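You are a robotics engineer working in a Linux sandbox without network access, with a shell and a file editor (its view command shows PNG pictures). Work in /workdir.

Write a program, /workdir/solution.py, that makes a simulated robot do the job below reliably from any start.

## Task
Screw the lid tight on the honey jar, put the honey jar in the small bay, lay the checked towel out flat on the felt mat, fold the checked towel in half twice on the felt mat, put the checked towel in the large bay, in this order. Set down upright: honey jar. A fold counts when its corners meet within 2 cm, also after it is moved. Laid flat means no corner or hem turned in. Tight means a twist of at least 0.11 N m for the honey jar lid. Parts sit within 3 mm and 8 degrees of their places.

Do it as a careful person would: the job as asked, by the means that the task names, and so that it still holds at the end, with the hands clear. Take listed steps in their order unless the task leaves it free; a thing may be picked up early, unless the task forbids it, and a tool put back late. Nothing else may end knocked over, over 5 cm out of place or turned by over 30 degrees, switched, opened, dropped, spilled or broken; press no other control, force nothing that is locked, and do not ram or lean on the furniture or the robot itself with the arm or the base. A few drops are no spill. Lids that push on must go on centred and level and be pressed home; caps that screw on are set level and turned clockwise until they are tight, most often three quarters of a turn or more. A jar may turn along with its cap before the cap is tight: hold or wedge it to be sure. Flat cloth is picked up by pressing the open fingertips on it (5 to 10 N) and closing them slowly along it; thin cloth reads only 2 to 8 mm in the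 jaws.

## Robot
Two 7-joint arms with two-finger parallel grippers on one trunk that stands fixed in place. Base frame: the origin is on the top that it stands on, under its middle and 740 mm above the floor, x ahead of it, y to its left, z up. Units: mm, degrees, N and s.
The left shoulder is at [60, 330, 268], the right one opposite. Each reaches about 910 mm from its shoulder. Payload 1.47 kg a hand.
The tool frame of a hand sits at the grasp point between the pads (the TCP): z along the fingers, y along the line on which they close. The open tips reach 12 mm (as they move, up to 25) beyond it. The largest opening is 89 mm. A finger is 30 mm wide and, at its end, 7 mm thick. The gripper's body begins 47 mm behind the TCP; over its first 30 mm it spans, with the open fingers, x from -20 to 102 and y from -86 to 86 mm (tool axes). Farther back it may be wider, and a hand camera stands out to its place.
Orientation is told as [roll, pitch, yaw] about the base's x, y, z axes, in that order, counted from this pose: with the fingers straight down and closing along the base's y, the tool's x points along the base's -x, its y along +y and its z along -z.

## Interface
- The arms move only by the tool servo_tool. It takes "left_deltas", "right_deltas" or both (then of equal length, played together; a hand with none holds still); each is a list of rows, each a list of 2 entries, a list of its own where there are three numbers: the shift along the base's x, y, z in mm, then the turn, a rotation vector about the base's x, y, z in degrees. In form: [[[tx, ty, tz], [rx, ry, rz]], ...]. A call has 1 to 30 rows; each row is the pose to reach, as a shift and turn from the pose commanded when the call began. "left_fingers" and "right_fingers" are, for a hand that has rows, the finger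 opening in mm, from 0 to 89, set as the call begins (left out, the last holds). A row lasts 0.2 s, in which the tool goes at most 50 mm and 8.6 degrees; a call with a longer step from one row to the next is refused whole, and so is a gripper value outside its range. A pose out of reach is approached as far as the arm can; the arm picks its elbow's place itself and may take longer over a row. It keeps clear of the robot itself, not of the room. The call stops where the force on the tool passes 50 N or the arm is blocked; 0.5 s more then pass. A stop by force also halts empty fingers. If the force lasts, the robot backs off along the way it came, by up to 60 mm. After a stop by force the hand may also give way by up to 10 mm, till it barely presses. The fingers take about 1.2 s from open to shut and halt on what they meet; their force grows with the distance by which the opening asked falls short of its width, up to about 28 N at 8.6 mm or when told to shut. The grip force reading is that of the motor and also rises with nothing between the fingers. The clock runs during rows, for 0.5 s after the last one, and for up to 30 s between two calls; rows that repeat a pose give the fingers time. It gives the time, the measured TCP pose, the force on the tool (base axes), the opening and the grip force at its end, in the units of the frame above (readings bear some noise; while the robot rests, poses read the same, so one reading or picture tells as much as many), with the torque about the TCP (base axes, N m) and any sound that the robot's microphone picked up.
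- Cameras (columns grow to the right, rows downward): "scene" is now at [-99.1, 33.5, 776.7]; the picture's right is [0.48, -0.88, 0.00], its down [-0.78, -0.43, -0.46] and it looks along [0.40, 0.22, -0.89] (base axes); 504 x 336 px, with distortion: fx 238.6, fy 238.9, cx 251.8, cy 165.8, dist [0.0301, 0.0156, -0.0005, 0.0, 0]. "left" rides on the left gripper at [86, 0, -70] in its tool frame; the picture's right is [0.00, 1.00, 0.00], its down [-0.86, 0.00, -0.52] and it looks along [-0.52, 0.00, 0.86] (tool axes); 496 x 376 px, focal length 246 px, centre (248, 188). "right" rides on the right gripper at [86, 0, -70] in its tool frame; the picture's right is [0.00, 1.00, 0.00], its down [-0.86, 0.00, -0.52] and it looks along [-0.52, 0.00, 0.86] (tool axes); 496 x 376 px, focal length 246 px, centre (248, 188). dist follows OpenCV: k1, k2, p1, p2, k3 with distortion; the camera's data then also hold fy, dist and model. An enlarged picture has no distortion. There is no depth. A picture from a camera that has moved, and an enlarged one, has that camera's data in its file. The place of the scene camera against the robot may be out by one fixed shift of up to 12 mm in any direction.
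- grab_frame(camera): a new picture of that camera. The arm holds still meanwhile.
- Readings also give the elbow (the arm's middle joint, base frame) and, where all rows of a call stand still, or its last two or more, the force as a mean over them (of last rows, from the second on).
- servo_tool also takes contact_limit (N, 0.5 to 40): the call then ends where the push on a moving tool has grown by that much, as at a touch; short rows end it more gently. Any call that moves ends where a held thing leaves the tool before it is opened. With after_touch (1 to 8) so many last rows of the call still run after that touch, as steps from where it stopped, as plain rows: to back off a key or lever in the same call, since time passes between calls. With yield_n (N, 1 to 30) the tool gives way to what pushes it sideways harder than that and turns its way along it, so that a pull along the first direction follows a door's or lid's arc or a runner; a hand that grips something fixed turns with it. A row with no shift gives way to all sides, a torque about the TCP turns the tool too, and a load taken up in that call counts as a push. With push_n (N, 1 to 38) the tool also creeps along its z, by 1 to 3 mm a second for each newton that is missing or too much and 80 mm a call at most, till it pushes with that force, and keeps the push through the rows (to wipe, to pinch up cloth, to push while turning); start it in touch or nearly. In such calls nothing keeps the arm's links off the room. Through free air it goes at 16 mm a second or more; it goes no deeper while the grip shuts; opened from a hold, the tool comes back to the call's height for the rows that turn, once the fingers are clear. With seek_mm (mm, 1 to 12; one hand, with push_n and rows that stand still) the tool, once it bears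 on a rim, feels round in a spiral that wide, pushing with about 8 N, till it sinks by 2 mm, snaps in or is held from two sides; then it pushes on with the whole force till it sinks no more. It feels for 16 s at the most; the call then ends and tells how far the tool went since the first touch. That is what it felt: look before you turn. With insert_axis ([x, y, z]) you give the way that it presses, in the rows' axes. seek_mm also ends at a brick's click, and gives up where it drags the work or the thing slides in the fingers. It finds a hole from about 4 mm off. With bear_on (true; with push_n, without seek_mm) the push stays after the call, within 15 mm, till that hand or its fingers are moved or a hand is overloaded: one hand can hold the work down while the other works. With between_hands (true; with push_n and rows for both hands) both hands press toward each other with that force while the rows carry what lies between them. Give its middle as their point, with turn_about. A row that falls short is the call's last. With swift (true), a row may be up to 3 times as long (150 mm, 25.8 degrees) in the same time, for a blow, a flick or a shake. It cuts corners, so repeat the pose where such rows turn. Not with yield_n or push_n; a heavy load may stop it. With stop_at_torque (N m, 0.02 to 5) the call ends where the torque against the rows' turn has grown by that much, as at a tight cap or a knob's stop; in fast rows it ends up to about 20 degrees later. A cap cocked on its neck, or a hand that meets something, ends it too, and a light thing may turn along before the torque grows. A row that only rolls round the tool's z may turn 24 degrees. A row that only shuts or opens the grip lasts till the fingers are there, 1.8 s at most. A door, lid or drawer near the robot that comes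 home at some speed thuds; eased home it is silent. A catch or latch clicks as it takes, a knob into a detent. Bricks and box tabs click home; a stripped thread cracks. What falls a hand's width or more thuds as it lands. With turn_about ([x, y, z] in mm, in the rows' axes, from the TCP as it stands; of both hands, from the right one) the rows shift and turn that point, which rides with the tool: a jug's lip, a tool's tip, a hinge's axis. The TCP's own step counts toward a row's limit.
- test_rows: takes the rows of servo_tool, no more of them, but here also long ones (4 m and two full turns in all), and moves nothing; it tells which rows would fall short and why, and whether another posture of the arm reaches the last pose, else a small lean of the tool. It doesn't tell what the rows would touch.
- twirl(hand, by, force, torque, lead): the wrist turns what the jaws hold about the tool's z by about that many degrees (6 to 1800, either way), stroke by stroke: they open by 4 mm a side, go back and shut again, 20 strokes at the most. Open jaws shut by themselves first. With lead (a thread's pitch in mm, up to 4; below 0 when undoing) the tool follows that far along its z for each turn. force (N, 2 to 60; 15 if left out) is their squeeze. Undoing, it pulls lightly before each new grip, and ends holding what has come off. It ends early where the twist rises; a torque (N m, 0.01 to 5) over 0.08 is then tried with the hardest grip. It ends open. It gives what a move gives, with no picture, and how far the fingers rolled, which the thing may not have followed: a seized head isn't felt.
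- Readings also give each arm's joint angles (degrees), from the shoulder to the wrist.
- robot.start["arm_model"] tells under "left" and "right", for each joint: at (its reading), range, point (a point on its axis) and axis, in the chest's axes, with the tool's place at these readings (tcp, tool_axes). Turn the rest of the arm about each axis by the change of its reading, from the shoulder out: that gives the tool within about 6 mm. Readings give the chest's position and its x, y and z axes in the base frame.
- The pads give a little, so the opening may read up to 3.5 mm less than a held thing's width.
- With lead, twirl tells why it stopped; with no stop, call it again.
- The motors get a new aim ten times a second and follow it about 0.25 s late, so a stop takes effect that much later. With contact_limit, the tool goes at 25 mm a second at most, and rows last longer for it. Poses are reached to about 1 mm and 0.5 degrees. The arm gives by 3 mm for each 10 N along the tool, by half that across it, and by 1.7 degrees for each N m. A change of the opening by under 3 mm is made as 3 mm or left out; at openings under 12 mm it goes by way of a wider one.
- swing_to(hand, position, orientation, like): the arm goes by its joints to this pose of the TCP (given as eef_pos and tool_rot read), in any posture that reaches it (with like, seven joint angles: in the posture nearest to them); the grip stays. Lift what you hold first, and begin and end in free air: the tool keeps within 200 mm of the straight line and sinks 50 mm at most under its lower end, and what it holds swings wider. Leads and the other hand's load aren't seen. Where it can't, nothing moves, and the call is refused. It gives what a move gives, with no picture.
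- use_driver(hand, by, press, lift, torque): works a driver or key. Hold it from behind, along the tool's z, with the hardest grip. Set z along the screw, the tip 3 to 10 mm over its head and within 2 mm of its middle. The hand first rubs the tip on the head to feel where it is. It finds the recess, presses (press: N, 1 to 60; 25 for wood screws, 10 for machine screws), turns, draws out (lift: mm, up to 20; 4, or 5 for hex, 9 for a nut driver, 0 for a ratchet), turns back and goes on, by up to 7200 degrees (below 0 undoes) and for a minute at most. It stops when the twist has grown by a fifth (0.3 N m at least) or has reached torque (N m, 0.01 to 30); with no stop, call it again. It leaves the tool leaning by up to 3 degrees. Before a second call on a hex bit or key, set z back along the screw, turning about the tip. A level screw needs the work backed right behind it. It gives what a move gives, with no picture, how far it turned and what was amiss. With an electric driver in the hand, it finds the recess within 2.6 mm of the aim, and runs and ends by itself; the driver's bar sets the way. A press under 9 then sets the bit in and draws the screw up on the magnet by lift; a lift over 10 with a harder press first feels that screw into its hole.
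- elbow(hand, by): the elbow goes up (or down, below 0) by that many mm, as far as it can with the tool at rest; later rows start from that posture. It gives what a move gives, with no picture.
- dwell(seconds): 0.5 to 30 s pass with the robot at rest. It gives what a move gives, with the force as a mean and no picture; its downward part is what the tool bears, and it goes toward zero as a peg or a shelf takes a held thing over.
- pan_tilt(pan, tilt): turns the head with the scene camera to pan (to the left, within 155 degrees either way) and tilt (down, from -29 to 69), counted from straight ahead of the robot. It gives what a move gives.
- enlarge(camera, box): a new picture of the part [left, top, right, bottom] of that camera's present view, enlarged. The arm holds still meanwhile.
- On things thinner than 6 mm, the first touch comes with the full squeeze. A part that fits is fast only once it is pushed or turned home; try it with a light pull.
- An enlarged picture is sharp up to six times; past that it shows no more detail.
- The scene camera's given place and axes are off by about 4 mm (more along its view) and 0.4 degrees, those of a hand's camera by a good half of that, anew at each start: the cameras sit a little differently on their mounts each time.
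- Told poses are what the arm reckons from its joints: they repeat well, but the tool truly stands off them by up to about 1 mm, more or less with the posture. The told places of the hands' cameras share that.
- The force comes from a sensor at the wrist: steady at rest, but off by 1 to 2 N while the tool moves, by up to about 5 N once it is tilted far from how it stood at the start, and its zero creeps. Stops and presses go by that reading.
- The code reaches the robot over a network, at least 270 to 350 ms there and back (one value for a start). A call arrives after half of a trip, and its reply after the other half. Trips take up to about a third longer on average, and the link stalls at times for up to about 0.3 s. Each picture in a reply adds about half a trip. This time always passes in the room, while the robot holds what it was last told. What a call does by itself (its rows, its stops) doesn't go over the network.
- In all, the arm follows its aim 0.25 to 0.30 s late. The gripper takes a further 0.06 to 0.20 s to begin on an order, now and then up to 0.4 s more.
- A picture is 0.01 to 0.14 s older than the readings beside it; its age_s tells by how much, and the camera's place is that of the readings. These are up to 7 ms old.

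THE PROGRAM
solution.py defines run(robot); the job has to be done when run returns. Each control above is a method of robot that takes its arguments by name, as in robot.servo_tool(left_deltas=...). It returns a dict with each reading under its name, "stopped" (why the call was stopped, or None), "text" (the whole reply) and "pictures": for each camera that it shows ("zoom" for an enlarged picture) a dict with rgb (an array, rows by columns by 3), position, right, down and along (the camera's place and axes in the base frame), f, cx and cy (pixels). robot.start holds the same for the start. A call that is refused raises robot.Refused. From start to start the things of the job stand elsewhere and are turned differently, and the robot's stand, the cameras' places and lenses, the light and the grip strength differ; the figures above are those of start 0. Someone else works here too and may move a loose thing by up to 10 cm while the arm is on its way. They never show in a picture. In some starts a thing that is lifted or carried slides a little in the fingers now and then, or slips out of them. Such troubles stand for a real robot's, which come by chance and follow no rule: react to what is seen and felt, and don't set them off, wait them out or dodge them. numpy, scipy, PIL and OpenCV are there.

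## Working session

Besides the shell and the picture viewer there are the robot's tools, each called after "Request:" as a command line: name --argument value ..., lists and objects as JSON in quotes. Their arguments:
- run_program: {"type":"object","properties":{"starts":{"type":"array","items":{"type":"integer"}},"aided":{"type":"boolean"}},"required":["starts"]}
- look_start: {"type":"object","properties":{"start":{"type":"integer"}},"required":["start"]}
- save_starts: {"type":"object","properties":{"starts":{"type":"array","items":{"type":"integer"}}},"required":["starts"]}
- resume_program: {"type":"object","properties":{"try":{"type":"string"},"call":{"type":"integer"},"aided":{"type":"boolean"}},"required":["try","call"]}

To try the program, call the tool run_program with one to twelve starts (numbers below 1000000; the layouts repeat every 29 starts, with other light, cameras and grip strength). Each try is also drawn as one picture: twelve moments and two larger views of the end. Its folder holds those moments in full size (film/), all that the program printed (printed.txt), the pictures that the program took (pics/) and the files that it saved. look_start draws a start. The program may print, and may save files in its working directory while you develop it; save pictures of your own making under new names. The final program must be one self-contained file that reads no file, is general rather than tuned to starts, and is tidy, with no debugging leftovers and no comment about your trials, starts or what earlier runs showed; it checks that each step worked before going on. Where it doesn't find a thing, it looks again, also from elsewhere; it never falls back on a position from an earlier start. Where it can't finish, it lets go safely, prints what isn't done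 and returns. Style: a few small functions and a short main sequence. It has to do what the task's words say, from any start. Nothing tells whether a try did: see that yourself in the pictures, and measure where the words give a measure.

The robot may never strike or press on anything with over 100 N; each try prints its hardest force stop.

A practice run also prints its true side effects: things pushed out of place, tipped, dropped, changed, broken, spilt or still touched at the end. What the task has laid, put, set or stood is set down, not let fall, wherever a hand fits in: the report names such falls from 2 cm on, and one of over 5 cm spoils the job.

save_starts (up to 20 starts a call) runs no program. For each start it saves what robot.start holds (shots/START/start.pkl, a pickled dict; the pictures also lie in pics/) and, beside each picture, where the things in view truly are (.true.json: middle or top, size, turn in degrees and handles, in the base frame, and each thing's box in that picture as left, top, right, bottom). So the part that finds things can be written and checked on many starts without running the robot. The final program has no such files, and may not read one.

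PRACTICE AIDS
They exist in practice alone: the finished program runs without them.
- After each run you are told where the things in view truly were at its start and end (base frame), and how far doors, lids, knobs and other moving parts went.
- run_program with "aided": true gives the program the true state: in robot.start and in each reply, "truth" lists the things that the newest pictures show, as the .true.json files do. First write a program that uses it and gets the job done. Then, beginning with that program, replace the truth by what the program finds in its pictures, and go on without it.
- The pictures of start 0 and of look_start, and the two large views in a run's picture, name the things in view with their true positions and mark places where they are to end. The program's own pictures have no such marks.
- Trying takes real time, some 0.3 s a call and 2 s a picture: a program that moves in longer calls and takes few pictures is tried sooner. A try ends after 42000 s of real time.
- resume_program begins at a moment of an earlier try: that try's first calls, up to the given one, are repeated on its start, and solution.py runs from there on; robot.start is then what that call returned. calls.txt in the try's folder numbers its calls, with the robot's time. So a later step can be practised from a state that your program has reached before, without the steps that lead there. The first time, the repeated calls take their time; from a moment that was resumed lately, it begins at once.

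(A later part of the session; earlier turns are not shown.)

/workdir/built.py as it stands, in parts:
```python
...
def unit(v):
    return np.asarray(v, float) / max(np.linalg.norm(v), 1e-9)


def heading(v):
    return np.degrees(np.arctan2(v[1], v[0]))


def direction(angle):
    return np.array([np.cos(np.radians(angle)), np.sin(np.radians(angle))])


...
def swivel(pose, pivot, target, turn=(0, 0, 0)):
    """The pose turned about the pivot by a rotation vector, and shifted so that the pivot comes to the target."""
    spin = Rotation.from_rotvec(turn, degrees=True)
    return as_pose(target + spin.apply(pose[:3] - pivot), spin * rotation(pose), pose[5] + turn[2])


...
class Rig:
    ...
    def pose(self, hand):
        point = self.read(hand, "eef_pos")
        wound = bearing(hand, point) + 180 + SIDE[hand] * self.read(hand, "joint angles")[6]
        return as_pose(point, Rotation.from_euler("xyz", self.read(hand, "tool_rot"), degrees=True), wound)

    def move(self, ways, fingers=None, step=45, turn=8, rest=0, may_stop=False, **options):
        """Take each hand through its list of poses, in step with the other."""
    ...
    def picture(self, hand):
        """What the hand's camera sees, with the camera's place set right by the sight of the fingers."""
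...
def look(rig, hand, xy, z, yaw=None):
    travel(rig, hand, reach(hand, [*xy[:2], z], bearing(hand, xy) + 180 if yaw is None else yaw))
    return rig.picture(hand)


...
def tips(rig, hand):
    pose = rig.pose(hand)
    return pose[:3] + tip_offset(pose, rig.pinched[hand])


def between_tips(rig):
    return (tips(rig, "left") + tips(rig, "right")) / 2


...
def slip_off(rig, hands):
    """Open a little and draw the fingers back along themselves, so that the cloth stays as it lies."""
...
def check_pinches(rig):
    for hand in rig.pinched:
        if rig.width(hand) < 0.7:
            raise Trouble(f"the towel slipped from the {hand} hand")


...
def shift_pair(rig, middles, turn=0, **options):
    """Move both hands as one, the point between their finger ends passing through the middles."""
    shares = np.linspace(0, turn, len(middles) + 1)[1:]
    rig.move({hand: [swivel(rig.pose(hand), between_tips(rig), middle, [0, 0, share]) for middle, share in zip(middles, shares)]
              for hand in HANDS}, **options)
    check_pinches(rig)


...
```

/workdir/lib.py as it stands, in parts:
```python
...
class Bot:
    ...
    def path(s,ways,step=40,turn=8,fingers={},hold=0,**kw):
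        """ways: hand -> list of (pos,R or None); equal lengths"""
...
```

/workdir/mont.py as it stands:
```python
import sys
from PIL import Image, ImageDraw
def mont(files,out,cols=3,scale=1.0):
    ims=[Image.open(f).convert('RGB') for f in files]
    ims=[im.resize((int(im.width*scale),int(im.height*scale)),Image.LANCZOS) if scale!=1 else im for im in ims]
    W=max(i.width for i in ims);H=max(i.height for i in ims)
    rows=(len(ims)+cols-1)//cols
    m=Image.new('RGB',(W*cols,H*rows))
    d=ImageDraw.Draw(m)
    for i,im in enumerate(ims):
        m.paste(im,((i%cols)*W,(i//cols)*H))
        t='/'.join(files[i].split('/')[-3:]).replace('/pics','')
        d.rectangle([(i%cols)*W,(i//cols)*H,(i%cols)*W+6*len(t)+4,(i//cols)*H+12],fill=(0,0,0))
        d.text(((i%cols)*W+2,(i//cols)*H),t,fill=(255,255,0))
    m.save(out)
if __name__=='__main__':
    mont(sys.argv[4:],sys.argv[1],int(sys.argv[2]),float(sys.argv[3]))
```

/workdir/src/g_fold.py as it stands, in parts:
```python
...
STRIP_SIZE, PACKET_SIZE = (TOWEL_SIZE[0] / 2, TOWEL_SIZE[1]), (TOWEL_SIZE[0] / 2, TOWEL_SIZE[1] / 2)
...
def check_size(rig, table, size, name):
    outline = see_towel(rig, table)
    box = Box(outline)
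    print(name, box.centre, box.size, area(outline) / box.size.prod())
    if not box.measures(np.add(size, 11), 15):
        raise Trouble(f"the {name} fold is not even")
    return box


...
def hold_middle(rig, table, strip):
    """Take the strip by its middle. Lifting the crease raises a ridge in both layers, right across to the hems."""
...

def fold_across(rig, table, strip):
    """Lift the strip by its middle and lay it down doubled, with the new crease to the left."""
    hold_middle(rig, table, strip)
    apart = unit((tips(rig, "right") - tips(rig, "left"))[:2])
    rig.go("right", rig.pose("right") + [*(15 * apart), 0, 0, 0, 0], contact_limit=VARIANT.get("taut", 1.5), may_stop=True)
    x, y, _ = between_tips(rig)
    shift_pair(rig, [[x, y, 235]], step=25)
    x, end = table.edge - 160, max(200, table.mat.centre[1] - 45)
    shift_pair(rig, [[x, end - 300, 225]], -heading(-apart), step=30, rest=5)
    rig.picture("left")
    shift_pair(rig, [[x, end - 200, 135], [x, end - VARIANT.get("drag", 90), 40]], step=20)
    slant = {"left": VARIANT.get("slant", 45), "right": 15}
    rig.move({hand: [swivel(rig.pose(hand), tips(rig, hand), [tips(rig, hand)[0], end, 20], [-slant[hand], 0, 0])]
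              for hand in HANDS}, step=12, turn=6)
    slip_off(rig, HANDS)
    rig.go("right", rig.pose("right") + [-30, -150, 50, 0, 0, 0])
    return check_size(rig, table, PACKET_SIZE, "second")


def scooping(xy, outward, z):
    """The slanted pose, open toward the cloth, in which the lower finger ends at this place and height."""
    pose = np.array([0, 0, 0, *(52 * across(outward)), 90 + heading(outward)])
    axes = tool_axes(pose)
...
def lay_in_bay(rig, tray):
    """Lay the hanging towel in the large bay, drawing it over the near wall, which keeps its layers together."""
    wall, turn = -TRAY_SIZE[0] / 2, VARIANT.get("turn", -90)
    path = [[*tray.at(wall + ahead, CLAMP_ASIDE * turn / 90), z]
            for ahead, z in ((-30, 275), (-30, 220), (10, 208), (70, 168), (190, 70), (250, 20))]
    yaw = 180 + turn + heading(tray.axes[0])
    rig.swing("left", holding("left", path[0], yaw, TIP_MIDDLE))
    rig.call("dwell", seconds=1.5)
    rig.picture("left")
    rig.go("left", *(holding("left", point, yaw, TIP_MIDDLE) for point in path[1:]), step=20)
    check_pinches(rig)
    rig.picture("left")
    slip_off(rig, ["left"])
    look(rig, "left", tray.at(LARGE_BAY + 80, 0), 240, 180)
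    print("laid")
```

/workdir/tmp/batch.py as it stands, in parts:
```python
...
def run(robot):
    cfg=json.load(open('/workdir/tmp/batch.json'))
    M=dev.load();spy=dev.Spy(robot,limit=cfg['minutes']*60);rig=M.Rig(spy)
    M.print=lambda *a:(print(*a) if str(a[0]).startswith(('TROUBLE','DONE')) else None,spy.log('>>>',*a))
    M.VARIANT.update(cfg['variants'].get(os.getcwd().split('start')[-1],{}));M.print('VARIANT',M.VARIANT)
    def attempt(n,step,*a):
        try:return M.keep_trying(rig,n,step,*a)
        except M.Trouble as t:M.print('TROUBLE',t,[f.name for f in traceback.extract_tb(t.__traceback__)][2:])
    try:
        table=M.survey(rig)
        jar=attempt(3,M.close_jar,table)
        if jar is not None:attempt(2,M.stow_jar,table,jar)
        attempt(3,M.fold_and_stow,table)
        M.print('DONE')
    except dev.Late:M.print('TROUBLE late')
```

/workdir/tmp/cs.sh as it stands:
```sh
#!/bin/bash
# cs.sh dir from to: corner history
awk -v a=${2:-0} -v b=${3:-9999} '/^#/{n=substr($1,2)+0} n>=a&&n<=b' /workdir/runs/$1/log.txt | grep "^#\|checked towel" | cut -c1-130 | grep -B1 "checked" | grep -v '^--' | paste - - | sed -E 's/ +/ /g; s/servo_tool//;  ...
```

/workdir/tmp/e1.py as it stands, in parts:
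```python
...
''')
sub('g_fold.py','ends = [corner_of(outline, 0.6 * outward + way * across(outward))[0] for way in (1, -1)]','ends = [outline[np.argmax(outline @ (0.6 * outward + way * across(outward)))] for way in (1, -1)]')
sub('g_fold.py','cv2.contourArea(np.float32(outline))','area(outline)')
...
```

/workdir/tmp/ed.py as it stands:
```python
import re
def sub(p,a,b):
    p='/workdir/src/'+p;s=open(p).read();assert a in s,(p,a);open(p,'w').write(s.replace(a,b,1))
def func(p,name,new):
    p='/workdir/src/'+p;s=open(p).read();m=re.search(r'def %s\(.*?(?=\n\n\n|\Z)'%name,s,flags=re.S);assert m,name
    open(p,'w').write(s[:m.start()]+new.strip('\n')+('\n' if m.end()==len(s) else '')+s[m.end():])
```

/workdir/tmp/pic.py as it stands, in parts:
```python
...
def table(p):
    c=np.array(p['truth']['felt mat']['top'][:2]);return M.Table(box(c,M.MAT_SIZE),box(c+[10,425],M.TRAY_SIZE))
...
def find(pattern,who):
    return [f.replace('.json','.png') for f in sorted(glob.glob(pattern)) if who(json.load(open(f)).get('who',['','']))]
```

Request:
resume_program --try "019_start3" --call 164 --aided true

```text
start 3: the program ran to its end; ended at 403 s after 32 calls; force stops 0; side effects: none; picture: runs/063_start3/film.png
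truly, at the start (base frame, mm): honey jar middle [442.0, -174.0, 31.0], turned -157.0 degrees; honey jar lid middle [188.0, -174.0, 6.0], turned -61.0 degrees; small bay top [477.0, 585.0, 6.0], turned 90.0 degrees; checked towel middle [339.0, 221.0, 26.0], its own corners [[237.0, 115.0, 5.0], [281.0, 251.0, 4.0], [437.0, 284.0, 4.0], [399.0, 149.0, 22.0]], 25% lying open; felt mat top [315.0, 160.0, 3.0], turned 90.0 degrees; large bay top [280.0, 585.0, 6.0], turned 90.0 degrees; gift tray middle [325.0, 585.0, 20.0], turned -90.0 degrees
truly, at the end (base frame, mm): honey jar middle [479.0, 583.0, 37.0], turned -129.0 degrees; honey jar lid middle [479.0, 583.0, 64.0], turned 54.0 degrees; small bay top [477.0, 585.0, 6.0], turned 90.0 degrees; checked towel middle [398.0, 105.0, 7.0], its own corners [[469.0, 1.0, 4.0], [482.0, 1.0, 6.0], [475.0, -10.0, 5.0], [468.0, -7.0, 4.0]], 27% lying open; felt mat top [315.0, 160.0, 3.0], turned 90.0 degrees; large bay top [280.0, 585.0, 6.0], turned 90.0 degrees
06:43:19

side [array([510.8, 348. ]), array([ 509.2, -114. ])]
beneath 11.47234213025022 4.3 3.7
second [392.1 103.4] [179.6 244.1] 0.9464152663004715
folded [[469,1,4],[482,1,6],[475,-10,5],[468,-7,4]] 0.27 28.0 gap 16
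06:52:02
```

```bash
cd /workdir; d=runs/063_start3/my; python3 mont.py tmp/m.png 3 1.0 $(ls $d/*_left.png); tmp/cs.sh 063_start3; grep '!' runs/063_start3/log.txt | cut -c1-200
```

```text
#1  travel left=89   [[511,348,6],[513,-106,5],[512,-110,4],[511,347,5]] top=11
#9  nip push_n=7 right=0   [[496,340,7],[496,-99,6],[495,-104,4],[498,342,5]] top=30
#10  rise    [[495,337,7],[496,-99,6],[495,-104,4],[496,339,5]] top=32
#11  rise    [[494,331,7],[496,-94,6],[496,-98,4],[495,333,5]] top=58
#15  grip_ridge left=0   [[496,325,7],[501,-86,5],[498,-93,4],[497,327,5]] top=58
#16  grip_ridge    [[497,321,7],[509,-72,5],[507,-79,4],[498,324,5]] top=59
#18  fold_across contact_limit=1.5   [[498,319,7],[510,-70,5],[507,-77,4],[499,321,5]] top=59
#19  shift_pair    [[493,126,26],[504,120,30],[494,120,16],[495,128,19]] top=254
#20  shift_pair    [[461,-89,17],[472,-93,21],[461,-95,6],[463,-87,10]] top=244
#21 grab_frame fold_across camera=left   [[461,-90,17],[472,-94,21],[461,-96,6],[463,-89,10]] top=244
#22  shift_pair    [[471,-72,4],[482,-79,5],[476,-87,4],[469,-80,4]] top=59
#23  fold_across    [[469,1,4],[482,1,6],[475,-10,5],[468,-7,4]] top=36
#24  slip_off left=22 right=22   [[469,1,4],[482,1,6],[475,-10,5],[468,-7,4]] top=28
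#25  slip_off    [[469,1,4],[482,1,6],[475,-10,5],[468,-7,4]] top=28
```

View /workdir/tmp/m.png

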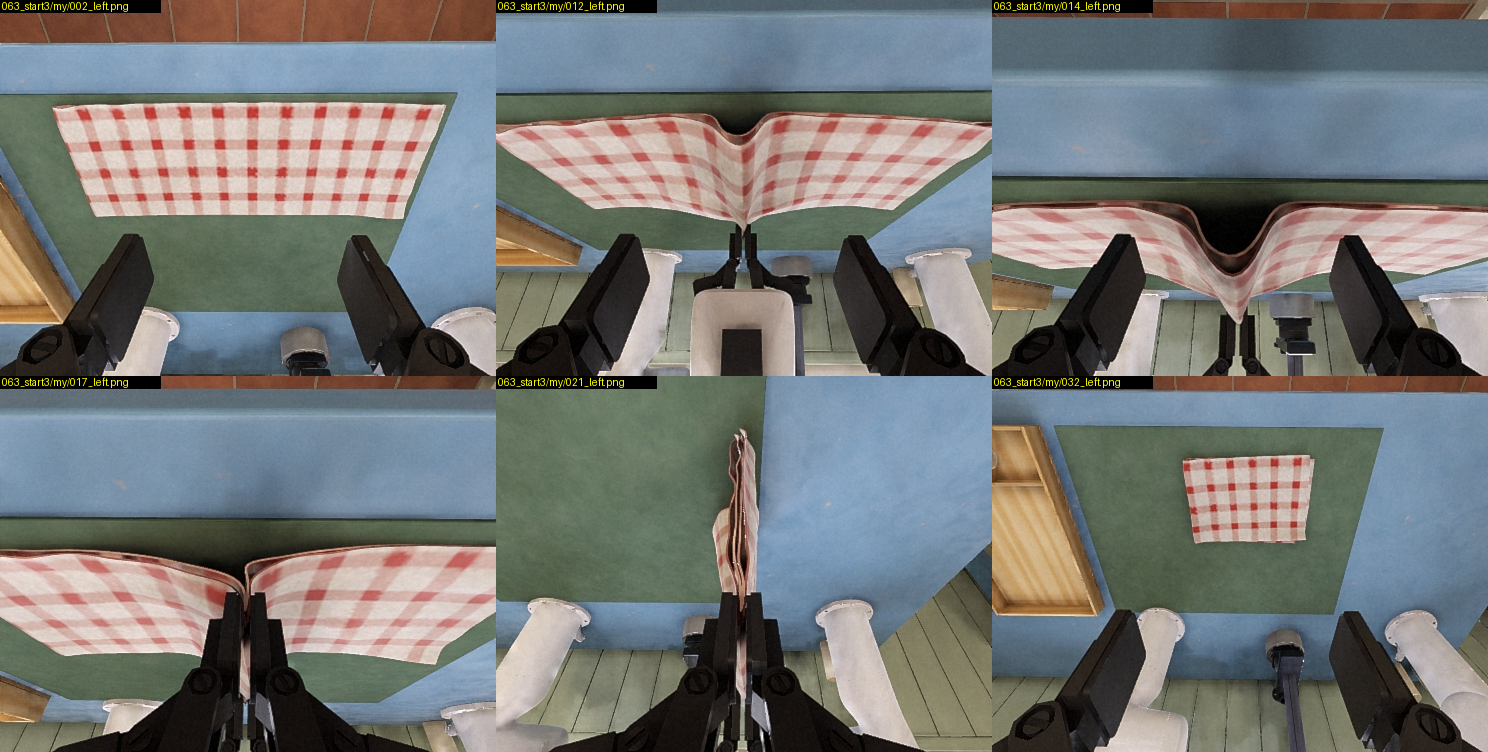

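```bash
cd /workdir; bash tmp/lg.sh 063 3 8 26 | cut -c1-175 | sed 's/\* \[\[.*//'; cat src/d_jar.py
```

```text
#8 t=354.7 press<pinch push_n=7 right=60  r [359.1 117.9 25.3] [0 0 0] F[-2.1 -1.9 8.5] w=60.8/1.5 j7=-124 
#9 t=357.9 nip<pinch push_n=7 right=0  r [360. 118.6 29.3] [0 0 0] F[-0.2 0.3 6.2] w=3.7/21.8 j7=-124  
#10 t=359.0 rise<nip   r [358.2 116.6 38.6] [0 0 0] F[ 0. -0.3 -0.5] w=3.7/21.4 j7=-124  
#11 t=360.5 rise<hold_middle   r [358.8 117.3 66.8] [0 0 0] F[ 0.1 0.1 -0.2] w=3.7/22.0 j7=-123  
#12 t=360.5 grab_frame hold_middle<fold_across camera=left 
#13 t=362.8 grip_ridge<hold_middle left=89  l [508.1 117. 39.6] [ 0 -30 -180] F[-0.3 0.8 0.6] w=88.7/0.0 j7=16 
#14 t=362.8 grab_frame grip_ridge<hold_middle camera=left 
#15 t=366.6 grip_ridge<hold_middle left=0  l [508.7 116.4 40.9] [ 0 -30 -180] F[ 0.1 -0.3 2.3] w=4.7/22.0 j7=16  
#16 t=368.1 grip_ridge<hold_middle   l [503.6 117.1 65. ] [ 0 -18 -180] F[0.3 0.6 0.5] w=4.3/21.8 j7=18  
#17 t=368.1 grab_frame grip_ridge<hold_middle camera=left >>> beneath 11.47234213025022 4.3 3.7 
#18 t=370.2 fold_across<<module> contact_limit=1.5  r [351.5 116.9 67.1] [0 0 0] F[ 1. -0.2 -0.5] w=3.7/22.0 j7=-123  
#19 t=372.7 shift_pair<fold_across   l [502.9 117.1 259.7] [ 0 -18 -180] F[-0.7 1. 0.1] w=4.3/21.5 j7=21  r [351.6 116.7 262.2] [0 0 0] F[ 1.1 -0.1 -0.5] w=3.7/22.3 j7=-122  *
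#20 t=376.2 shift_pair<fold_across   l [469.7 -99.5 250.6] [ 0 -18 -180] F[-0.4 0.5 0.8] w=4.3/22.3 j7=43  r [317.7 -99.9 252.1] [0 0 0] F[ 0.8 0. -0.2] w=3.7/22.3 j7=-134  * 
#21 t=376.2 grab_frame fold_across<<module> camera=left  
#22 t=380.8 shift_pair<fold_across   l [469.8 109.7 65.8] [ 0 -18 -180] F[-0.5 0.9 0.6] w=4.3/22.1 j7=20  r [318. 109.5 67.4] [0 0 0] F[ 0.7 -0.3 -0.2] w=3.7/21.5 j7=-119  * [
#23 t=384.4 fold_across<<module>   l [469.8 220. 38.8] [ 46 -13 167] F[-2.9 -0.3 -2.1] w=4.0/21.7 j7=-41  r [318.3 206.4 44. ] [-15 0 0] F[ 0.7 -0.2 -0.2] w=3.7/21.8 j7=-110  
#24 t=386.3 slip_off<fold_across left=22 right=22  l [469.8 220. 38.8] [ 46 -13 167] F[-2.1 -0.4 -2.1] w=22.0/0.0 j7=-41  r [318.5 206.4 43. ] [-15 0 0] F[ 0.1 0. -0.2] w=21.7
#25 t=388.0 slip_off<fold_across   l [493.9 269.8 89.3] [ 46 -13 167] F[-2.7 -0.5 -2.3] w=22.0/0.1 j7=-38  r [317.5 224.2 115.6] [-15 0 0] F[-0.1 -0.2 -0.5] w=21.7/0.2 j7=-110
#26 t=389.8 fold_across<<module>   r [287.9 74.9 166. ] [-15 0 0] F[ 0. -0.2 0.1] w=21.7/0.0 j7=-113 
# ---------------------------------------------------------------- the jar

LID_LOOSE, LID_TIGHT = 67.0, 64.0
TWIST_WANTED = 0.15
JAR_VIEWPOINTS = [(420, -230, 330, 190), (400, -360, 330, 150), (330, -80, 330, 220), (430, 0, 330, 180)]


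def locate(rig, hand, name, finder, near=None, turn=180):
    """Find the thing, and hover over it until it is seen right under the hand."""
    for first in range(6):
        if near is None:
            viewpoints = np.roll(JAR_VIEWPOINTS, -(first // 2), axis=0)
            near = search(rig, hand, name, lambda picture: finder(picture, (310, -200), 290), viewpoints)
        seen = finder(look(rig, hand, near, CLEAR_HEIGHT, bearing(hand, near) + turn), near, 110)
        if seen is not None and np.linalg.norm(seen[:2] - near[:2]) < 20:
            return seen
        near = seen
    raise Trouble(f"the {name} was not found from close by")


def lid_on_jar(picture, near, half):
    return find_lid(picture, near, half, [LID_ON_JAR])


def holds_jar(rig, hand):
    return 44 < rig.width(hand) < 56


def check_holds(rig, hand, name):
    if not holds_jar(rig, hand):
        raise Trouble(f"the {name} is not in the {hand} hand")


def grasp(rig, hand, name, xy, top, tips):
    """Take a round thing from above, with the finger ends at the given height."""
    pose = reach(hand, [*xy[:2], tips + FINGER_REACH], rig.pose(hand)[5])
    rig.go(hand, tips_at(pose, xy[:2], top + 12), fingers=72)
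    low = tips_at(pose, xy[:2], tips)
    if lower(rig, hand, low, 6) > low[2] + 4:
        raise Trouble(f"the fingers landed on something at the {name}")
    rig.grip([hand], 0)
    check_holds(rig, hand, name)
    rig.taken[hand] = rig.pose(hand)
    return rig.pose(hand)


def set_down(rig, hand, name, pose):
    """Lower the held thing to about this pose, and let go once it stands."""
    rig.go(hand, placed(pose, z=pose[2] + 18))
    check_holds(rig, hand, name)
    lower(rig, hand, placed(pose, z=pose[2] - 10), 2.5)
    open_up(rig, hand)


def open_up(rig, hand):
    rig.grip([hand], 70)
    rig.taken.pop(hand, None)
    withdraw(rig, hand)


def clear_spots(mat):
    """Places beside the mat that suit both arms, the best first."""
    edge = mat.at(0, -MAT_SIZE[1] / 2)[1]
    return [np.array([x, min(edge - 45, -130) - y]) for y in (0, 70, 140) for x in (350, 385, 315)]


def make_room(rig, table, lid):
    """Find the open jar, and see that the hand can stand upright over it and get at the lid."""
    finder = lambda picture, near, half: find_jar(picture, near, half, lid)
    jar = locate(rig, "right", "jar", finder)
    if radius("right", jar) > 255 and np.linalg.norm(jar - lid[:2]) > 125:
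        return jar
    spot = max(clear_spots(table.mat), key=lambda spot: min(np.linalg.norm(spot - lid[:2]), 140))
    start = grasp(rig, "right", "jar", jar, JAR_HEIGHT, 22)
    end = placed(start, start[:2] + spot - jar)
    rig.go("right", placed(start, z=start[2] + 25), rest=1)
    rig.go("right", placed(end, z=end[2] + 25), step=30)
    set_down(rig, "right", "jar", end)
    return spot


def aim_lid(rig, held, lid, jar):
    """Carry the lid to the jar, and tell where exactly the jar stands."""
    for _ in range(4):
        shift = np.append(jar - lid[:2] - 25 * tool_axes(held)[:2, 0], 130)
        rig.go("right", held + np.append(shift, [0, 0, 0]))
        check_holds(rig, "right", "lid")
        seen = find_jar(rig.picture("right"), jar, 130, lid + shift)
        if seen is None:
            break
        if np.linalg.norm(seen - jar) < 20:
            return seen
        jar = seen
    raise Trouble("the jar was not where it had been")


def seat_lid(rig, seat):
    """Lower the lid on the neck and feel for the place where it sinks; tell whether it did."""
    rig.go("right", placed(seat, z=seat[2] + 18))
    if lower(rig, "right", placed(seat, z=seat[2] - 3), 2.5) > seat[2] + 0.5:
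        rig.grip(["right"], 0, rows=3, push_n=6, seek_mm=5, insert_axis=[0, 0, -1])
    check_holds(rig, "right", "lid")
    rig.picture("right")
    return -7 < rig.pose("right")[2] - seat[2] < 0.7


def put_lid_on(rig, table):
    """Lay the lid on the jar, unless it is there already, and tell where the jar stands."""
    lid = locate(rig, "right", "lid", find_lid)
    if lid[2] == LID_ON_JAR:
        return lid[:2]
    jar = make_room(rig, table, lid)
    lid = locate(rig, "right", "lid", lambda *view: find_lid(*view, [LID_HEIGHT]), lid)
    held = grasp(rig, "right", "lid", lid, LID_HEIGHT, 1.5)
    rig.go("right", placed(held, held[:2] + 30 * direction(bearing("right", held)), held[2] + 100))
    for _ in range(3):
        jar = aim_lid(rig, held, lid, jar)
        if seat_lid(rig, placed(held, held[:2] + jar - lid[:2], held[2] + LID_LOOSE - LID_HEIGHT)):
            open_up(rig, "right")
            return jar
        withdraw(rig, "right")
    raise Trouble("the lid did not sink on the neck")


def run_lid_down(rig, jar):
    """Turn the lid down its thread and lift the jar by it."""
    lid = locate(rig, "right", "lid on the jar", lid_on_jar, jar, turn=335)
    empty = rig.read("right", "force")[2]
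    grasp(rig, "right", "lid", lid, LID_LOOSE, LID_LOOSE - LID_HEIGHT + 1)
    rig.grip(["right"], 0, rows=2, push_n=4)
    for _ in range(2):
        rig.call("servo_tool", right_deltas=[[[0, 0, 0], [0, 0, -14 * row]] for row in range(1, 11)], push_n=4)
    standing = rig.taken["right"] = rig.pose("right") * [1, 1, 1, 0, 0, 1]
    rig.go("right", placed(standing, z=standing[2] + 10), rest=3)
    if empty - rig.read("right", "force")[2] < 1.1:
        raise Trouble("the lid did not take the thread")
    return standing


def twist(rig):
    rig.grip(["right"], 0, rows=4)
    return rig.read("right", "ft_torque")[2]


def turn_lid_tight(rig):
    """Turn the lid of the jar that the left hand holds until the wrist feels enough twist."""
    check_holds(rig, "left", "jar")
    slack = twist(rig)
    for _ in range(24):
        if rig.read("right", "joint angles")[6] > 152:
            rig.grip(["right"], 66)
            rig.go("right", rig.pose("right") + [0, 0, 0, 0, 0, 80])
            rig.grip(["right"], 0)
        rig.call("servo_tool", right_deltas=[[[0, 0, -0.03 * row], [0, 0, -3 * row]] for row in range(1, 7)],
                 stop_at_torque=0.13)
        if abs(twist(rig) - slack) > TWIST_WANTED:
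            return
    raise Trouble("the lid did not get tight")


def close_jar(rig, table):
    """Screw the lid on with the right hand while the left holds the jar, and tell where it stands."""
    park(rig, "left")
    standing = run_lid_down(rig, put_lid_on(rig, table))
    spot = clear_spots(table.mat)[0]
    rig.go("right", placed(standing, z=105), placed(standing, spot, 105), placed(standing, spot, 205), step=30)
    check_holds(rig, "right", "jar")
    side = np.array([*spot, 150, -89.8, 0, 270])
    beside = placed(side, spot + [0, 120], 210)
    rig.swing("left", beside, like=[35, 10, 0, 145, 115, 79, 23])
    side[5] = beside[5] = yaw_along([0, 1], rig.pose("left")[5])
    try:
        rig.go("left", placed(side, spot + [0, 60]), side, fingers=80)
        rig.grip(["left"], 0)
        turn_lid_tight(rig)
    finally:
        rig.grip(["left"], 80)
        rig.go("left", placed(side, spot + [0, 60]), beside)
    set_down(rig, "right", "jar", placed(rig.pose("right") * [1, 1, 1, 0, 0, 1], z=standing[2]))
    return spot


def stow_jar(rig, table, jar):
    """Stand the closed jar in the small bay."""
    park(rig, "right")
    tray = table.tray = locate_tray(rig, table.tray.centre)
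    bay = tray.at(SMALL_BAY, 0)
    lid = locate(rig, "left", "jar", lid_on_jar, jar)
    start = grasp(rig, "left", "jar", lid, LID_TIGHT, 24)
    end = np.array([*bay, start[2] + TRAY_FLOOR, *start[3:5], yaw_along(tray.axes[0], 180)])
    height = start[2] + 95
    rig.go("left", placed(start, z=height), rest=1)
    rig.go("left", placed(end, [400, (lid[1] + bay[1]) / 2], height), placed(end, z=height), step=35, rest=1)
    rig.go("left", placed(end, z=end[2] + TRAY_HEIGHT + 5))
    if lower(rig, "left", placed(end, z=end[2] + 18), 3) > end[2] + 22:
        raise Trouble("the jar met something above the bay")
    set_down(rig, "left", "jar", end)
    if lid_match(look(rig, "left", bay, CLEAR_HEIGHT + 20, end[5]), bay, 20, LID_TIGHT + TRAY_FLOOR)[0] < 0.45:
        raise Trouble("the jar is not seen standing in the small bay")
```

```bash
cd /workdir; python3 - <<'E'
import sys;sys.path.insert(0,'tmp')
from ed import *
func('g_fold.py','fold_across','''def fold_across(rig, table, strip):
    """Lift the strip by its middle and lay it down doubled, with the new crease to the left."""
    hold_middle(rig, table, strip)
    apart = unit((tips(rig, "right") - tips(rig, "left"))[:2])
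    rig.go("right", rig.pose("right") + [*(15 * apart), 0, 0, 0, 0], contact_limit=VARIANT.get("taut", 1.5), may_stop=True)
    x, y, _ = between_tips(rig)
    sag = VARIANT.get("sag", 4)
    shift_pair(rig, [[x, y, 235 - sag / 2]], step=25)
    x, end = table.edge - 160, max(200, table.mat.centre[1] - 45)
    shift_pair(rig, [[x, end - 300, 225 - sag / 2]], -heading(-apart), step=30, rest=5)
    rig.picture("left")
    for back, z, slope, slant in ((200, 135, 60, 0), (90, 40, 20, 0), (0, 20, 0, 1)):
        lag = {"left": sag * direction(slope), "right": 0}
        rig.move({hand: [swivel(rig.pose(hand), tips(rig, hand), [tips(rig, hand)[0], *([end - back, z] - lag[hand] * np.ones(2))],
                                [-slant * {"left": 45, "right": 15}[hand], 0, 0])] for hand in HANDS}, step=18, turn=6)
    check_pinches(rig)
    slip_off(rig, HANDS)
    rig.go("right", rig.pose("right") + [-30, -150, 50, 0, 0, 0])
    packet = check_size(rig, table, PACKET_SIZE, "second")
    look(rig, "left", packet.at(packet.size[0] / 2 + 10, -packet.size[1] / 2 + 40), 130, 180)
    return packet
''')
sub('g_fold.py','''    look(rig, "left", tray.at(LARGE_BAY + 80, 0), 240, 180)
''','''    look(rig, "left", tray.at(LARGE_BAY + 80, 0), 240, 180)
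''')
sub('g_fold.py','((-30, 275), (-30, 220), (10, 208), (70, 168), (190, 70), (250, 20))','((-30, 275), (-30, 220), (10, 208), (70, 168), (180, 70), (240, 20))')
sub('g_fold.py','np.add(size, 11), 15)','np.add(size, 11), 19)')
sub('d_jar.py','''    rig.picture("right")
    return -7''','''    return -7''')
import json
starts=[30,32,33,36,37,38,39,42,43,44,46,47]
V={}
for i,s in enumerate(starts):
    lift=(44,52,60)[i%3]
    V[str(s)]={'lift':lift,'sag':{44:4,52:11,60:18}[lift],'turn':(90,-90)[i//3%2],'wide':(48,60)[i//6]}
json.dump({'minutes':95,'variants':V},open('tmp/batch.json','w'))
E
cp tmp/batch.py solution.py; python3 tmp/fake.py 2>&1 | tail -5
```

```text
second [340. 100.] [170. 235.] 1.0000001298620513
side [array([255. , 217.5]), array([425. , 217.5])]
clamp 4
laid
395.1000000000004 206
```

Request:
run_program --starts '[30,32,33,36,37,38,39,42,43,44,46,47]' --aided true

```text
start 30: the program ran to its end; ended at 482 s after 238 calls; force stops 0; side effects: none; picture: runs/064_start30/film.png
truly, at the start (base frame, mm): honey jar middle [455.0, -221.0, 31.0], turned 24.0 degrees; honey jar lid middle [311.0, -265.0, 6.0], turned -162.0 degrees; small bay top [427.0, 535.0, 6.0], turned 90.0 degrees; checked towel middle [233.0, 183.0, 25.0], its own corners [[122.0, 91.0, 6.0], [175.0, 202.0, 4.0], [320.0, 235.0, 4.0], [378.0, 124.0, 4.0]], 28% lying open; felt mat top [265.0, 110.0, 3.0], turned 90.0 degrees; large bay top [230.0, 535.0, 6.0], turned 90.0 degrees
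truly, at the end (base frame, mm): honey jar middle [428.0, 533.0, 37.0], turned 52.0 degrees; honey jar lid middle [428.0, 533.0, 64.0], turned -35.0 degrees; small bay top [427.0, 535.0, 6.0], turned 90.0 degrees; checked towel middle [259.0, 534.0, 14.0], its own corners [[148.0, 616.0, 7.0], [154.0, 574.0, 7.0], [142.0, 592.0, 7.0], [138.0, 605.0, 7.0]], 25% lying open; felt mat top [265.0, 110.0, 3.0], turned 90.0 degrees; large bay top [230.0, 535.0, 6.0], turned 90.0 degrees; gift tray middle [275.0, 535.0, 20.0], turned -90.0 degrees
DONE

start 32: the program ran to its end; ended at 632 s after 312 calls; force stops 0; side effects: gift towel is still touched; picture: runs/064_start32/film.png
truly, at the start (base frame, mm): honey jar middle [442.0, -174.0, 31.0], turned -157.0 degrees; honey jar lid middle [188.0, -174.0, 6.0], turned -61.0 degrees; small bay top [477.0, 585.0, 6.0], turned 90.0 degrees; checked towel middle [339.0, 221.0, 26.0], its own corners [[237.0, 115.0, 5.0], [281.0, 251.0, 4.0], [437.0, 284.0, 4.0], [399.0, 149.0, 22.0]], 25% lying open; felt mat top [315.0, 160.0, 3.0], turned 90.0 degrees; gift tray middle [325.0, 585.0, 20.0], turned -90.0 degrees
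truly, at the end (base frame, mm): honey jar middle [479.0, 586.0, 37.0], turned -129.0 degrees; honey jar lid middle [479.0, 586.0, 64.0], turned 67.0 degrees; small bay top [477.0, 585.0, 6.0], turned 90.0 degrees; checked towel middle [361.0, 61.0, 31.0], its own corners [[276.0, 23.0, 4.0], [374.0, 62.0, 5.0], [367.0, 48.0, 5.0], [360.0, 16.0, 4.0]], 13% lying open; felt mat top [315.0, 160.0, 3.0], turned 90.0 degrees; large bay top [280.0, 585.0, 6.0], turned 90.0 degrees
TROUBLE late

start 33: the program ran to its end; ended at 631 s after 310 calls; force stops 0; side effects: gift towel is still touched; picture: runs/064_start33/film.png
truly, at the start (base frame, mm): honey jar middle [177.0, -198.0, 31.0], turned 28.0 degrees; honey jar lid middle [354.0, -243.0, 6.0], turned 29.0 degrees; small bay top [477.0, 585.0, 6.0], turned 90.0 degrees; checked towel middle [368.0, 128.0, 25.0], its own corners [[231.0, 103.0, 11.0], [325.0, 172.0, 4.0], [457.0, 140.0, 4.0], [394.0, 41.0, 4.0]], 25% lying open; felt mat top [315.0, 160.0, 3.0], turned 90.0 degrees; large bay top [280.0, 585.0, 6.0], turned 90.0 degrees
truly, at the end (base frame, mm): honey jar middle [477.0, 585.0, 37.0], turned 44.0 degrees; honey jar lid middle [477.0, 585.0, 64.0], turned 142.0 degrees; small bay top [477.0, 585.0, 6.0], turned 90.0 degrees; checked towel middle [484.0, 97.0, -8.0], its own corners [[343.0, -138.0, 1.0], [321.0, 316.0, 4.0], [584.0, 324.0, -66.0], [603.0, -112.0, -84.0]], 80% lying open; felt mat top [315.0, 160.0, 3.0], turned 90.0 degrees; large bay top [280.0, 585.0, 6.0], turned 90.0 degrees; gift tray middle [325.0, 585.0, 20.0], turned -90.0 degrees
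TROUBLE late

start 36: the program ran to its end; ended at 491 s after 243 calls; force stops 0; side effects: none; picture: runs/064_start36/film.png
truly, at the start (base frame, mm): honey jar middle [369.0, -211.0, 31.0], turned -61.0 degrees; honey jar lid middle [178.0, -250.0, 6.0], turned 34.0 degrees; small bay top [427.0, 535.0, 6.0], turned 90.0 degrees; checked towel middle [274.0, 190.0, 26.0], its own corners [[141.0, 126.0, 8.0], [233.0, 227.0, 4.0], [380.0, 228.0, 4.0], [352.0, 51.0, 4.0]], 26% lying open; felt mat top [265.0, 110.0, 3.0], turned 90.0 degrees; gift tray middle [275.0, 535.0, 20.0], turned -90.0 degrees
truly, at the end (base frame, mm): honey jar middle [429.0, 532.0, 37.0], turned -35.0 degrees; honey jar lid middle [429.0, 532.0, 64.0], turned 159.0 degrees; small bay top [427.0, 535.0, 6.0], turned 90.0 degrees; checked towel middle [261.0, 540.0, 10.0], its own corners [[160.0, 459.0, 7.0], [160.0, 461.0, 18.0], [145.0, 468.0, 9.0], [146.0, 478.0, 7.0]], 26% lying open; felt mat top [265.0, 110.0, 3.0], turned 90.0 degrees; large bay top [230.0, 535.0, 6.0], turned 90.0 degrees; gift tray middle [275.0, 535.0, 20.0], turned -90.0 degrees
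DONE

start 37: the program ran to its end; ended at 708 s after 348 calls; force stops 1, the hardest at 58 N; side effects: none; picture: runs/064_start37/film.png
truly, at the start (base frame, mm): honey jar middle [231.0, -226.0, 31.0], turned 116.0 degrees; honey jar lid middle [335.0, -233.0, 6.0], turned 162.0 degrees; small bay top [427.0, 535.0, 6.0], turned 90.0 degrees; checked towel middle [236.0, 138.0, 24.0], its own corners [[106.0, 90.0, 8.0], [193.0, 174.0, 4.0], [348.0, 160.0, 12.0], [348.0, 46.0, 4.0]], 26% lying open; felt mat top [265.0, 110.0, 3.0], turned 90.0 degrees; large bay top [230.0, 535.0, 6.0], turned 90.0 degrees; gift tray middle [275.0, 535.0, 20.0], turned -90.0 degrees
truly, at the end (base frame, mm): checked towel middle [376.0, 73.0, 5.0], its own corners [[446.0, -156.0, 4.0], [445.0, 300.0, 7.0], [447.0, 298.0, 8.0], [446.0, -155.0, 6.0]], 50% lying open; felt mat top [265.0, 110.0, 3.0], turned 90.0 degrees
TROUBLE late

start 38: the program ran to its end; ended at 632 s after 295 calls; force stops 0; side effects: gift towel is still touched; picture: runs/064_start38/film.png
truly, at the start (base frame, mm): honey jar middle [185.0, -224.0, 31.0], turned 149.0 degrees; honey jar lid middle [430.0, -226.0, 6.0], turned -54.0 degrees; small bay top [477.0, 585.0, 6.0], turned 90.0 degrees; checked towel middle [293.0, 192.0, 25.0], its own corners [[167.0, 142.0, 12.0], [238.0, 237.0, 4.0], [385.0, 206.0, 4.0], [381.0, 105.0, 4.0]], 25% lying open; felt mat top [315.0, 160.0, 3.0], turned 90.0 degrees; large bay top [280.0, 585.0, 6.0], turned 90.0 degrees; gift tray middle [325.0, 585.0, 20.0], turned -90.0 degrees
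truly, at the end (base frame, mm): honey jar middle [480.0, 583.0, 37.0], turned 155.0 degrees; checked towel middle [351.0, -303.0, 36.0], its own corners [[315.0, -508.0, 144.0], [442.0, -181.0, 6.0], [374.0, -74.0, 4.0], [329.0, -331.0, 4.0]], 30% lying open; felt mat top [315.0, 160.0, 3.0], turned 90.0 degrees; large bay top [280.0, 585.0, 6.0], turned 90.0 degrees; candle middle [-85.0, -410.0, 35.0], turned 104.0 degrees
TROUBLE late

start 39: the program ran to its end; ended at 611 s after 293 calls; force stops 0; side effects: gift towel is still touched; picture: runs/064_start39/film.png
truly, at the start (base frame, mm): honey jar middle [233.0, -311.0, 31.0], turned -116.0 degrees; honey jar lid middle [242.0, -209.0, 6.0], turned -127.0 degrees; small bay top [427.0, 535.0, 6.0], turned 90.0 degrees; checked towel middle [229.0, 156.0, 27.0], its own corners [[117.0, 96.0, 7.0], [178.0, 189.0, 4.0], [331.0, 215.0, 4.0], [274.0, 43.0, 16.0]], 26% lying open; felt mat top [265.0, 110.0, 3.0], turned 90.0 degrees
truly, at the end (base frame, mm): checked towel middle [331.0, -304.0, 38.0], its own corners [[284.0, -520.0, 51.0], [334.0, -85.0, 4.0], [291.0, -72.0, 4.0], [287.0, -439.0, 1.0]], 29% lying open; felt mat top [265.0, 110.0, 3.0], turned 90.0 degrees; large bay top [230.0, 535.0, 6.0], turned 90.0 degrees
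TROUBLE late

start 42: the program ran to its end; ended at 489 s after 245 calls; force stops 0; side effects: none; picture: runs/064_start42/film.png
truly, at the start (base frame, mm): honey jar middle [424.0, -225.0, 31.0], turned 65.0 degrees; honey jar lid middle [230.0, -272.0, 6.0], turned 169.0 degrees; small bay top [427.0, 535.0, 6.0], turned 90.0 degrees; checked towel middle [312.0, 141.0, 23.0], its own corners [[181.0, 83.0, 4.0], [265.0, 184.0, 4.0], [417.0, 190.0, 4.0], [401.0, 28.0, 4.0]], 27% lying open; felt mat top [265.0, 110.0, 3.0], turned 90.0 degrees; gift tray middle [275.0, 535.0, 20.0], turned -90.0 degrees
truly, at the end (base frame, mm): honey jar middle [426.0, 536.0, 37.0], turned 89.0 degrees; honey jar lid middle [426.0, 536.0, 64.0], turned -67.0 degrees; small bay top [427.0, 535.0, 6.0], turned 90.0 degrees; checked towel middle [257.0, 535.0, 9.0], its own corners [[154.0, 612.0, 12.0], [160.0, 618.0, 7.0], [147.0, 615.0, 11.0], [146.0, 610.0, 12.0]], 27% lying open; felt mat top [265.0, 110.0, 3.0], turned 90.0 degrees; large bay top [230.0, 535.0, 6.0], turned 90.0 degrees; gift tray middle [275.0, 535.0, 20.0], turned -90.0 degrees
DONE

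start 43: the program ran to its end; ended at 654 s after 303 calls; force stops 0; side effects: gift towel is still touched; picture: runs/064_start43/film.png
truly, at the start (base frame, mm): honey jar middle [337.0, -204.0, 31.0], turned 89.0 degrees; honey jar lid middle [251.0, -172.0, 6.0], turned 55.0 degrees; small bay top [477.0, 585.0, 6.0], turned 90.0 degrees; checked towel middle [309.0, 118.0, 26.0], its own corners [[208.0, 29.0, 9.0], [258.0, 147.0, 4.0], [418.0, 187.0, 4.0], [393.0, 60.0, 4.0]], 23% lying open; felt mat top [315.0, 160.0, 3.0], turned 90.0 degrees; large bay top [280.0, 585.0, 6.0], turned 90.0 degrees; gift tray middle [325.0, 585.0, 20.0], turned -90.0 degrees
truly, at the end (base frame, mm): honey jar middle [479.0, 584.0, 37.0], turned 94.0 degrees; honey jar lid middle [479.0, 584.0, 64.0], turned 147.0 degrees; small bay top [477.0, 585.0, 6.0], turned 90.0 degrees; checked towel middle [483.0, 117.0, -8.0], its own corners [[327.0, 343.0, 4.0], [339.0, -111.0, 7.0], [573.0, -104.0, -79.0], [585.0, 343.0, -73.0]], 79% lying open; felt mat top [315.0, 160.0, 3.0], turned 90.0 degrees; large bay top [280.0, 585.0, 6.0], turned 90.0 degrees; gift tray middle [325.0, 585.0, 20.0], turned -90.0 degrees
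TROUBLE late

start 44: the program ran to its end; ended at 625 s after 296 calls; force stops 0; side effects: gift towel is still touched; picture: runs/064_start44/film.png
truly, at the start (base frame, mm): honey jar middle [161.0, -212.0, 31.0], turned -149.0 degrees; honey jar lid middle [347.0, -220.0, 6.0], turned -170.0 degrees; small bay top [477.0, 585.0, 6.0], turned 90.0 degrees; checked towel middle [333.0, 252.0, 25.0], its own corners [[266.0, 152.0, 4.0], [282.0, 270.0, 4.0], [417.0, 322.0, 4.0], [446.0, 172.0, 4.0]], 27% lying open; felt mat top [315.0, 160.0, 3.0], turned 90.0 degrees; large bay top [280.0, 585.0, 6.0], turned 90.0 degrees; gift tray middle [325.0, 585.0, 20.0], turned -90.0 degrees
truly, at the end (base frame, mm): honey jar middle [480.0, 585.0, 37.0], turned -133.0 degrees; honey jar lid middle [480.0, 585.0, 64.0], turned -48.0 degrees; small bay top [477.0, 585.0, 6.0], turned 90.0 degrees; checked towel middle [359.0, -360.0, 47.0], its own corners [[278.0, -171.0, 1.0], [314.0, -500.0, 139.0], [307.0, -471.0, 127.0], [295.0, -168.0, 5.0]], 27% lying open; felt mat top [315.0, 160.0, 3.0], turned 90.0 degrees; gift tray middle [325.0, 585.0, 20.0], turned -90.0 degrees; candle middle [-85.0, -410.0, 35.0], turned 104.0 degrees
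TROUBLE late

start 46: the program ran to its end; ended at 624 s after 302 calls; force stops 0; side effects: gift towel is still touched; picture: runs/064_start46/film.png
truly, at the start (base frame, mm): honey jar middle [342.0, -207.0, 31.0], turned 160.0 degrees; honey jar lid middle [232.0, -289.0, 6.0], turned -128.0 degrees; small bay top [427.0, 535.0, 6.0], turned 90.0 degrees; checked towel middle [267.0, 148.0, 25.0], its own corners [[173.0, 54.0, 4.0], [217.0, 191.0, 4.0], [365.0, 214.0, 4.0], [302.0, 73.0, 32.0]], 22% lying open; felt mat top [265.0, 110.0, 3.0], turned 90.0 degrees; gift tray middle [275.0, 535.0, 20.0], turned -90.0 degrees
truly, at the end (base frame, mm): honey jar middle [427.0, 537.0, 37.0], turned -180.0 degrees; honey jar lid middle [427.0, 537.0, 64.0], turned -8.0 degrees; small bay top [427.0, 535.0, 6.0], turned 90.0 degrees; checked towel middle [438.0, 70.0, 11.0], its own corners [[558.0, 299.0, 27.0], [539.0, -146.0, 24.0], [293.0, -158.0, 5.0], [275.0, 292.0, 5.0]], 88% lying open; felt mat top [265.0, 110.0, 3.0], turned 90.0 degrees; gift tray middle [275.0, 535.0, 20.0], turned -90.0 degrees
TROUBLE late

start 47: the program ran to its end; ended at 624 s after 293 calls; force stops 0; side effects: gift towel is still touched; picture: runs/064_start47/film.png
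truly, at the start (base frame, mm): honey jar middle [448.0, -187.0, 31.0], turned 121.0 degrees; honey jar lid middle [249.0, -250.0, 6.0], turned 89.0 degrees; small bay top [477.0, 585.0, 6.0], turned 90.0 degrees; checked towel middle [311.0, 220.0, 25.0], its own corners [[179.0, 170.0, 10.0], [264.0, 272.0, 4.0], [408.0, 222.0, 4.0], [378.0, 128.0, 4.0]], 24% lying open; felt mat top [315.0, 160.0, 3.0], turned 90.0 degrees; large bay top [280.0, 585.0, 6.0], turned 90.0 degrees
truly, at the end (base frame, mm): honey jar middle [476.0, 584.0, 37.0], turned 124.0 degrees; small bay top [477.0, 585.0, 6.0], turned 90.0 degrees; checked towel middle [411.0, 119.0, 18.0], its own corners [[481.0, -76.0, 4.0], [472.0, 320.0, 8.0], [474.0, 306.0, 6.0], [488.0, -63.0, 4.0]], 43% lying open; felt mat top [315.0, 160.0, 3.0], turned 90.0 degrees
TROUBLE late
```

```bash
cd /workdir; python3 tmp/sum.py 064 | cut -c1-420
```

```text
== 30: sp471 sp441 tr215/220/229 #123near461:3,1 #142flat1.04:7,12,6,4:4 sp437 #169FIRST175x468(true 3,2) #186ben11/w3.1/m2 #202SECOND184x251(gap 24) #226CLAMP3.1(gap 27) #238LAID(gap 42) #238<DONE>
== 32: sp470 sp441 tr8/18/1 sp469 sp379 tr194/210/210 #165near459:2,11 sp436 tr221/222/222 #195near458:3,2 #214flat1.04:6,13,5,7:5 sp437 #241FIRST174x468(true 3,4) #258ben28/w2.0/m3 #258<the strip's hems could not be gripped> #296<no corner of the towel was found> #312<TROUBLE late>
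== 33: sp471 sp409 tr242/245/241 #153near427:18,2 sp399 tr218/219/217 #183near418:1,7 sp416 tr222/226/230 #213near429:4,4 sp400 tr225/230/233 #243near427:3,1 sp470 sp399 tr224/229/233 #305near462:5,0 #310<TROUBLE late>
== 36: sp471 sp441 tr229/231/232 #128near457:1,1 #147flat1.05:4,9,10,11:3 sp436 #174FIRST175x469(true 10,3) #191ben15/w3.5/m4 #207SECOND180x252(gap 28) #231CLAMP3.2(gap 27) #243LAID(gap 24) #243<DONE>
== 37: #17<close_jar: the jar is not in the right hand> sp469 sp440 tr234/234/231 #159near457:3,3 #178flat1.04:3,4,6,8:3 sp437 #205FIRST174x468(true 5,7) #222ben29/w3.2/m3 #222<the strip's hems could not be gripped> sp410 sp470 sp388 tr231/235/234 #299near460:4,4 #318flat1.00:9,7,-0,-1:8 sp429 #345FIRST179x464(true 3,2) #348<TROUBLE late>
== 38: sp419 sp469 sp419 tr215/195/166 #152near455:5,1 #171flat1.02:2,6,7,2:7 sp435 #198FIRST176x470(true 3,8) #215ben28/w11.1/m2 #215<the strip's hems could not be gripped> #246<no corner of the towel was found> #295<TROUBLE late>
== 39: sp414 sp470 sp381 tr222/232/234 #149near455:1,1 #168flat1.02:6,8,4,-0:4 sp432 #195FIRST177x465(true 9,7) #212ben1/w10.9/m3 #228SECOND204x265(gap 116) #228<the second fold is not even> sp422 sp430 sp422 #293<TROUBLE late>
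== 42: sp460 sp387 tr231/230/225 #129near453:5,4 #148flat1.03:6,13,3,4:4 sp435 #175FIRST176x466(true 5,3) #192ben10/w4.4/m3 #208SECOND174x245(gap 16) #233CLAMP3.3(gap 16) #245LAID(gap 16) #245<DONE>
== 43: sp410 sp469 sp413 tr235/233/220 #150near461:3,6 #169flat1.03:4,11,9,4:6 sp432 #196FIRST176x470(true 4,8) #213ben2/w3.1/m3 #229SECOND185x258(gap 34) #229<the second fold is not even> sp417 sp469 sp436 tr224/227/228 #299near456:4,2 #303<TROUBLE late>
== 44: sp416 sp468 sp404 tr247/257/264 #155near457:7,1 #174flat1.03:4,6,6,7:2 sp437 #201FIRST173x474(true 5,7) #218ben18/w4.0/m3 #234SECOND179x246(gap 26) #259CLAMP3.2(gap 25) #261<stopped (left hand): the arm was blocked; the co> sp385 #296<TROUBLE late>
== 46: sp469 sp410 tr43/125/195 sp468 sp443 tr184/200/214 #169near455:6,2 #188flat1.04:10,8,2,8:5 sp437 #215FIRST175x467(true 3,5) #232ben28/w2.8/m3 #232<the strip's hems could not be gripped> sp425 sp470 sp437 #302<TROUBLE late>
== 47: sp469 sp411 tr236/166/109 sp470 sp429 tr228/215/196 #201near514:59,4 sp438 tr229/231/233 #231near460:4,2 #250flat1.04:8,12,6,10:7 sp434 #277FIRST176x468(true 1,3) #293<TROUBLE late>
```

```bash
cd /workdir; python3 - <<'E'
import sys;sys.path.insert(0,'tmp')
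from pic import *
import os
fs=[]
for s in (30,32,36,37,38,39,42,43,44,46):
    a=find(f'runs/064_start{s}/my/*_left.json',lambda w:w[0]=='grip_ridge')[:2]
    fs+=a
os.system('python3 mont.py tmp/m.png 4 0.9 '+' '.join(fs))
E
cat tmp/batch.json
```

```text
{"minutes": 95, "variants": {"30": {"lift": 44, "sag": 4, "turn": 90, "wide": 48}, "32": {"lift": 52, "sag": 11, "turn": 90, "wide": 48}, "33": {"lift": 60, "sag": 18, "turn": 90, "wide": 48}, "36": {"lift": 44, "sag": 4, "turn": -90, "wide": 48}, "37": {"lift": 52, "sag": 11, "turn": -90, "wide": 48}, "38": {"lift": 60, "sag": 18, "turn": -90, "wide": 48}, "39": {"lift": 44, "sag": 4, "turn": 90, "wide": 60}, "42": {"lift": 52, "sag": 11, "turn": 90, "wide": 60}, "43": {"lift": 60, "sag": 18, "turn": 90, "wide": 60}, "44": {"lift": 44, "sag": 4, "turn": -90, "wide": 60}, "46": {"lift": 52, "sag": 11, "turn": -90, "wide": 60}, "47": {"lift": 60, "sag": 18, "turn": -90, "wide": 60}}}
```

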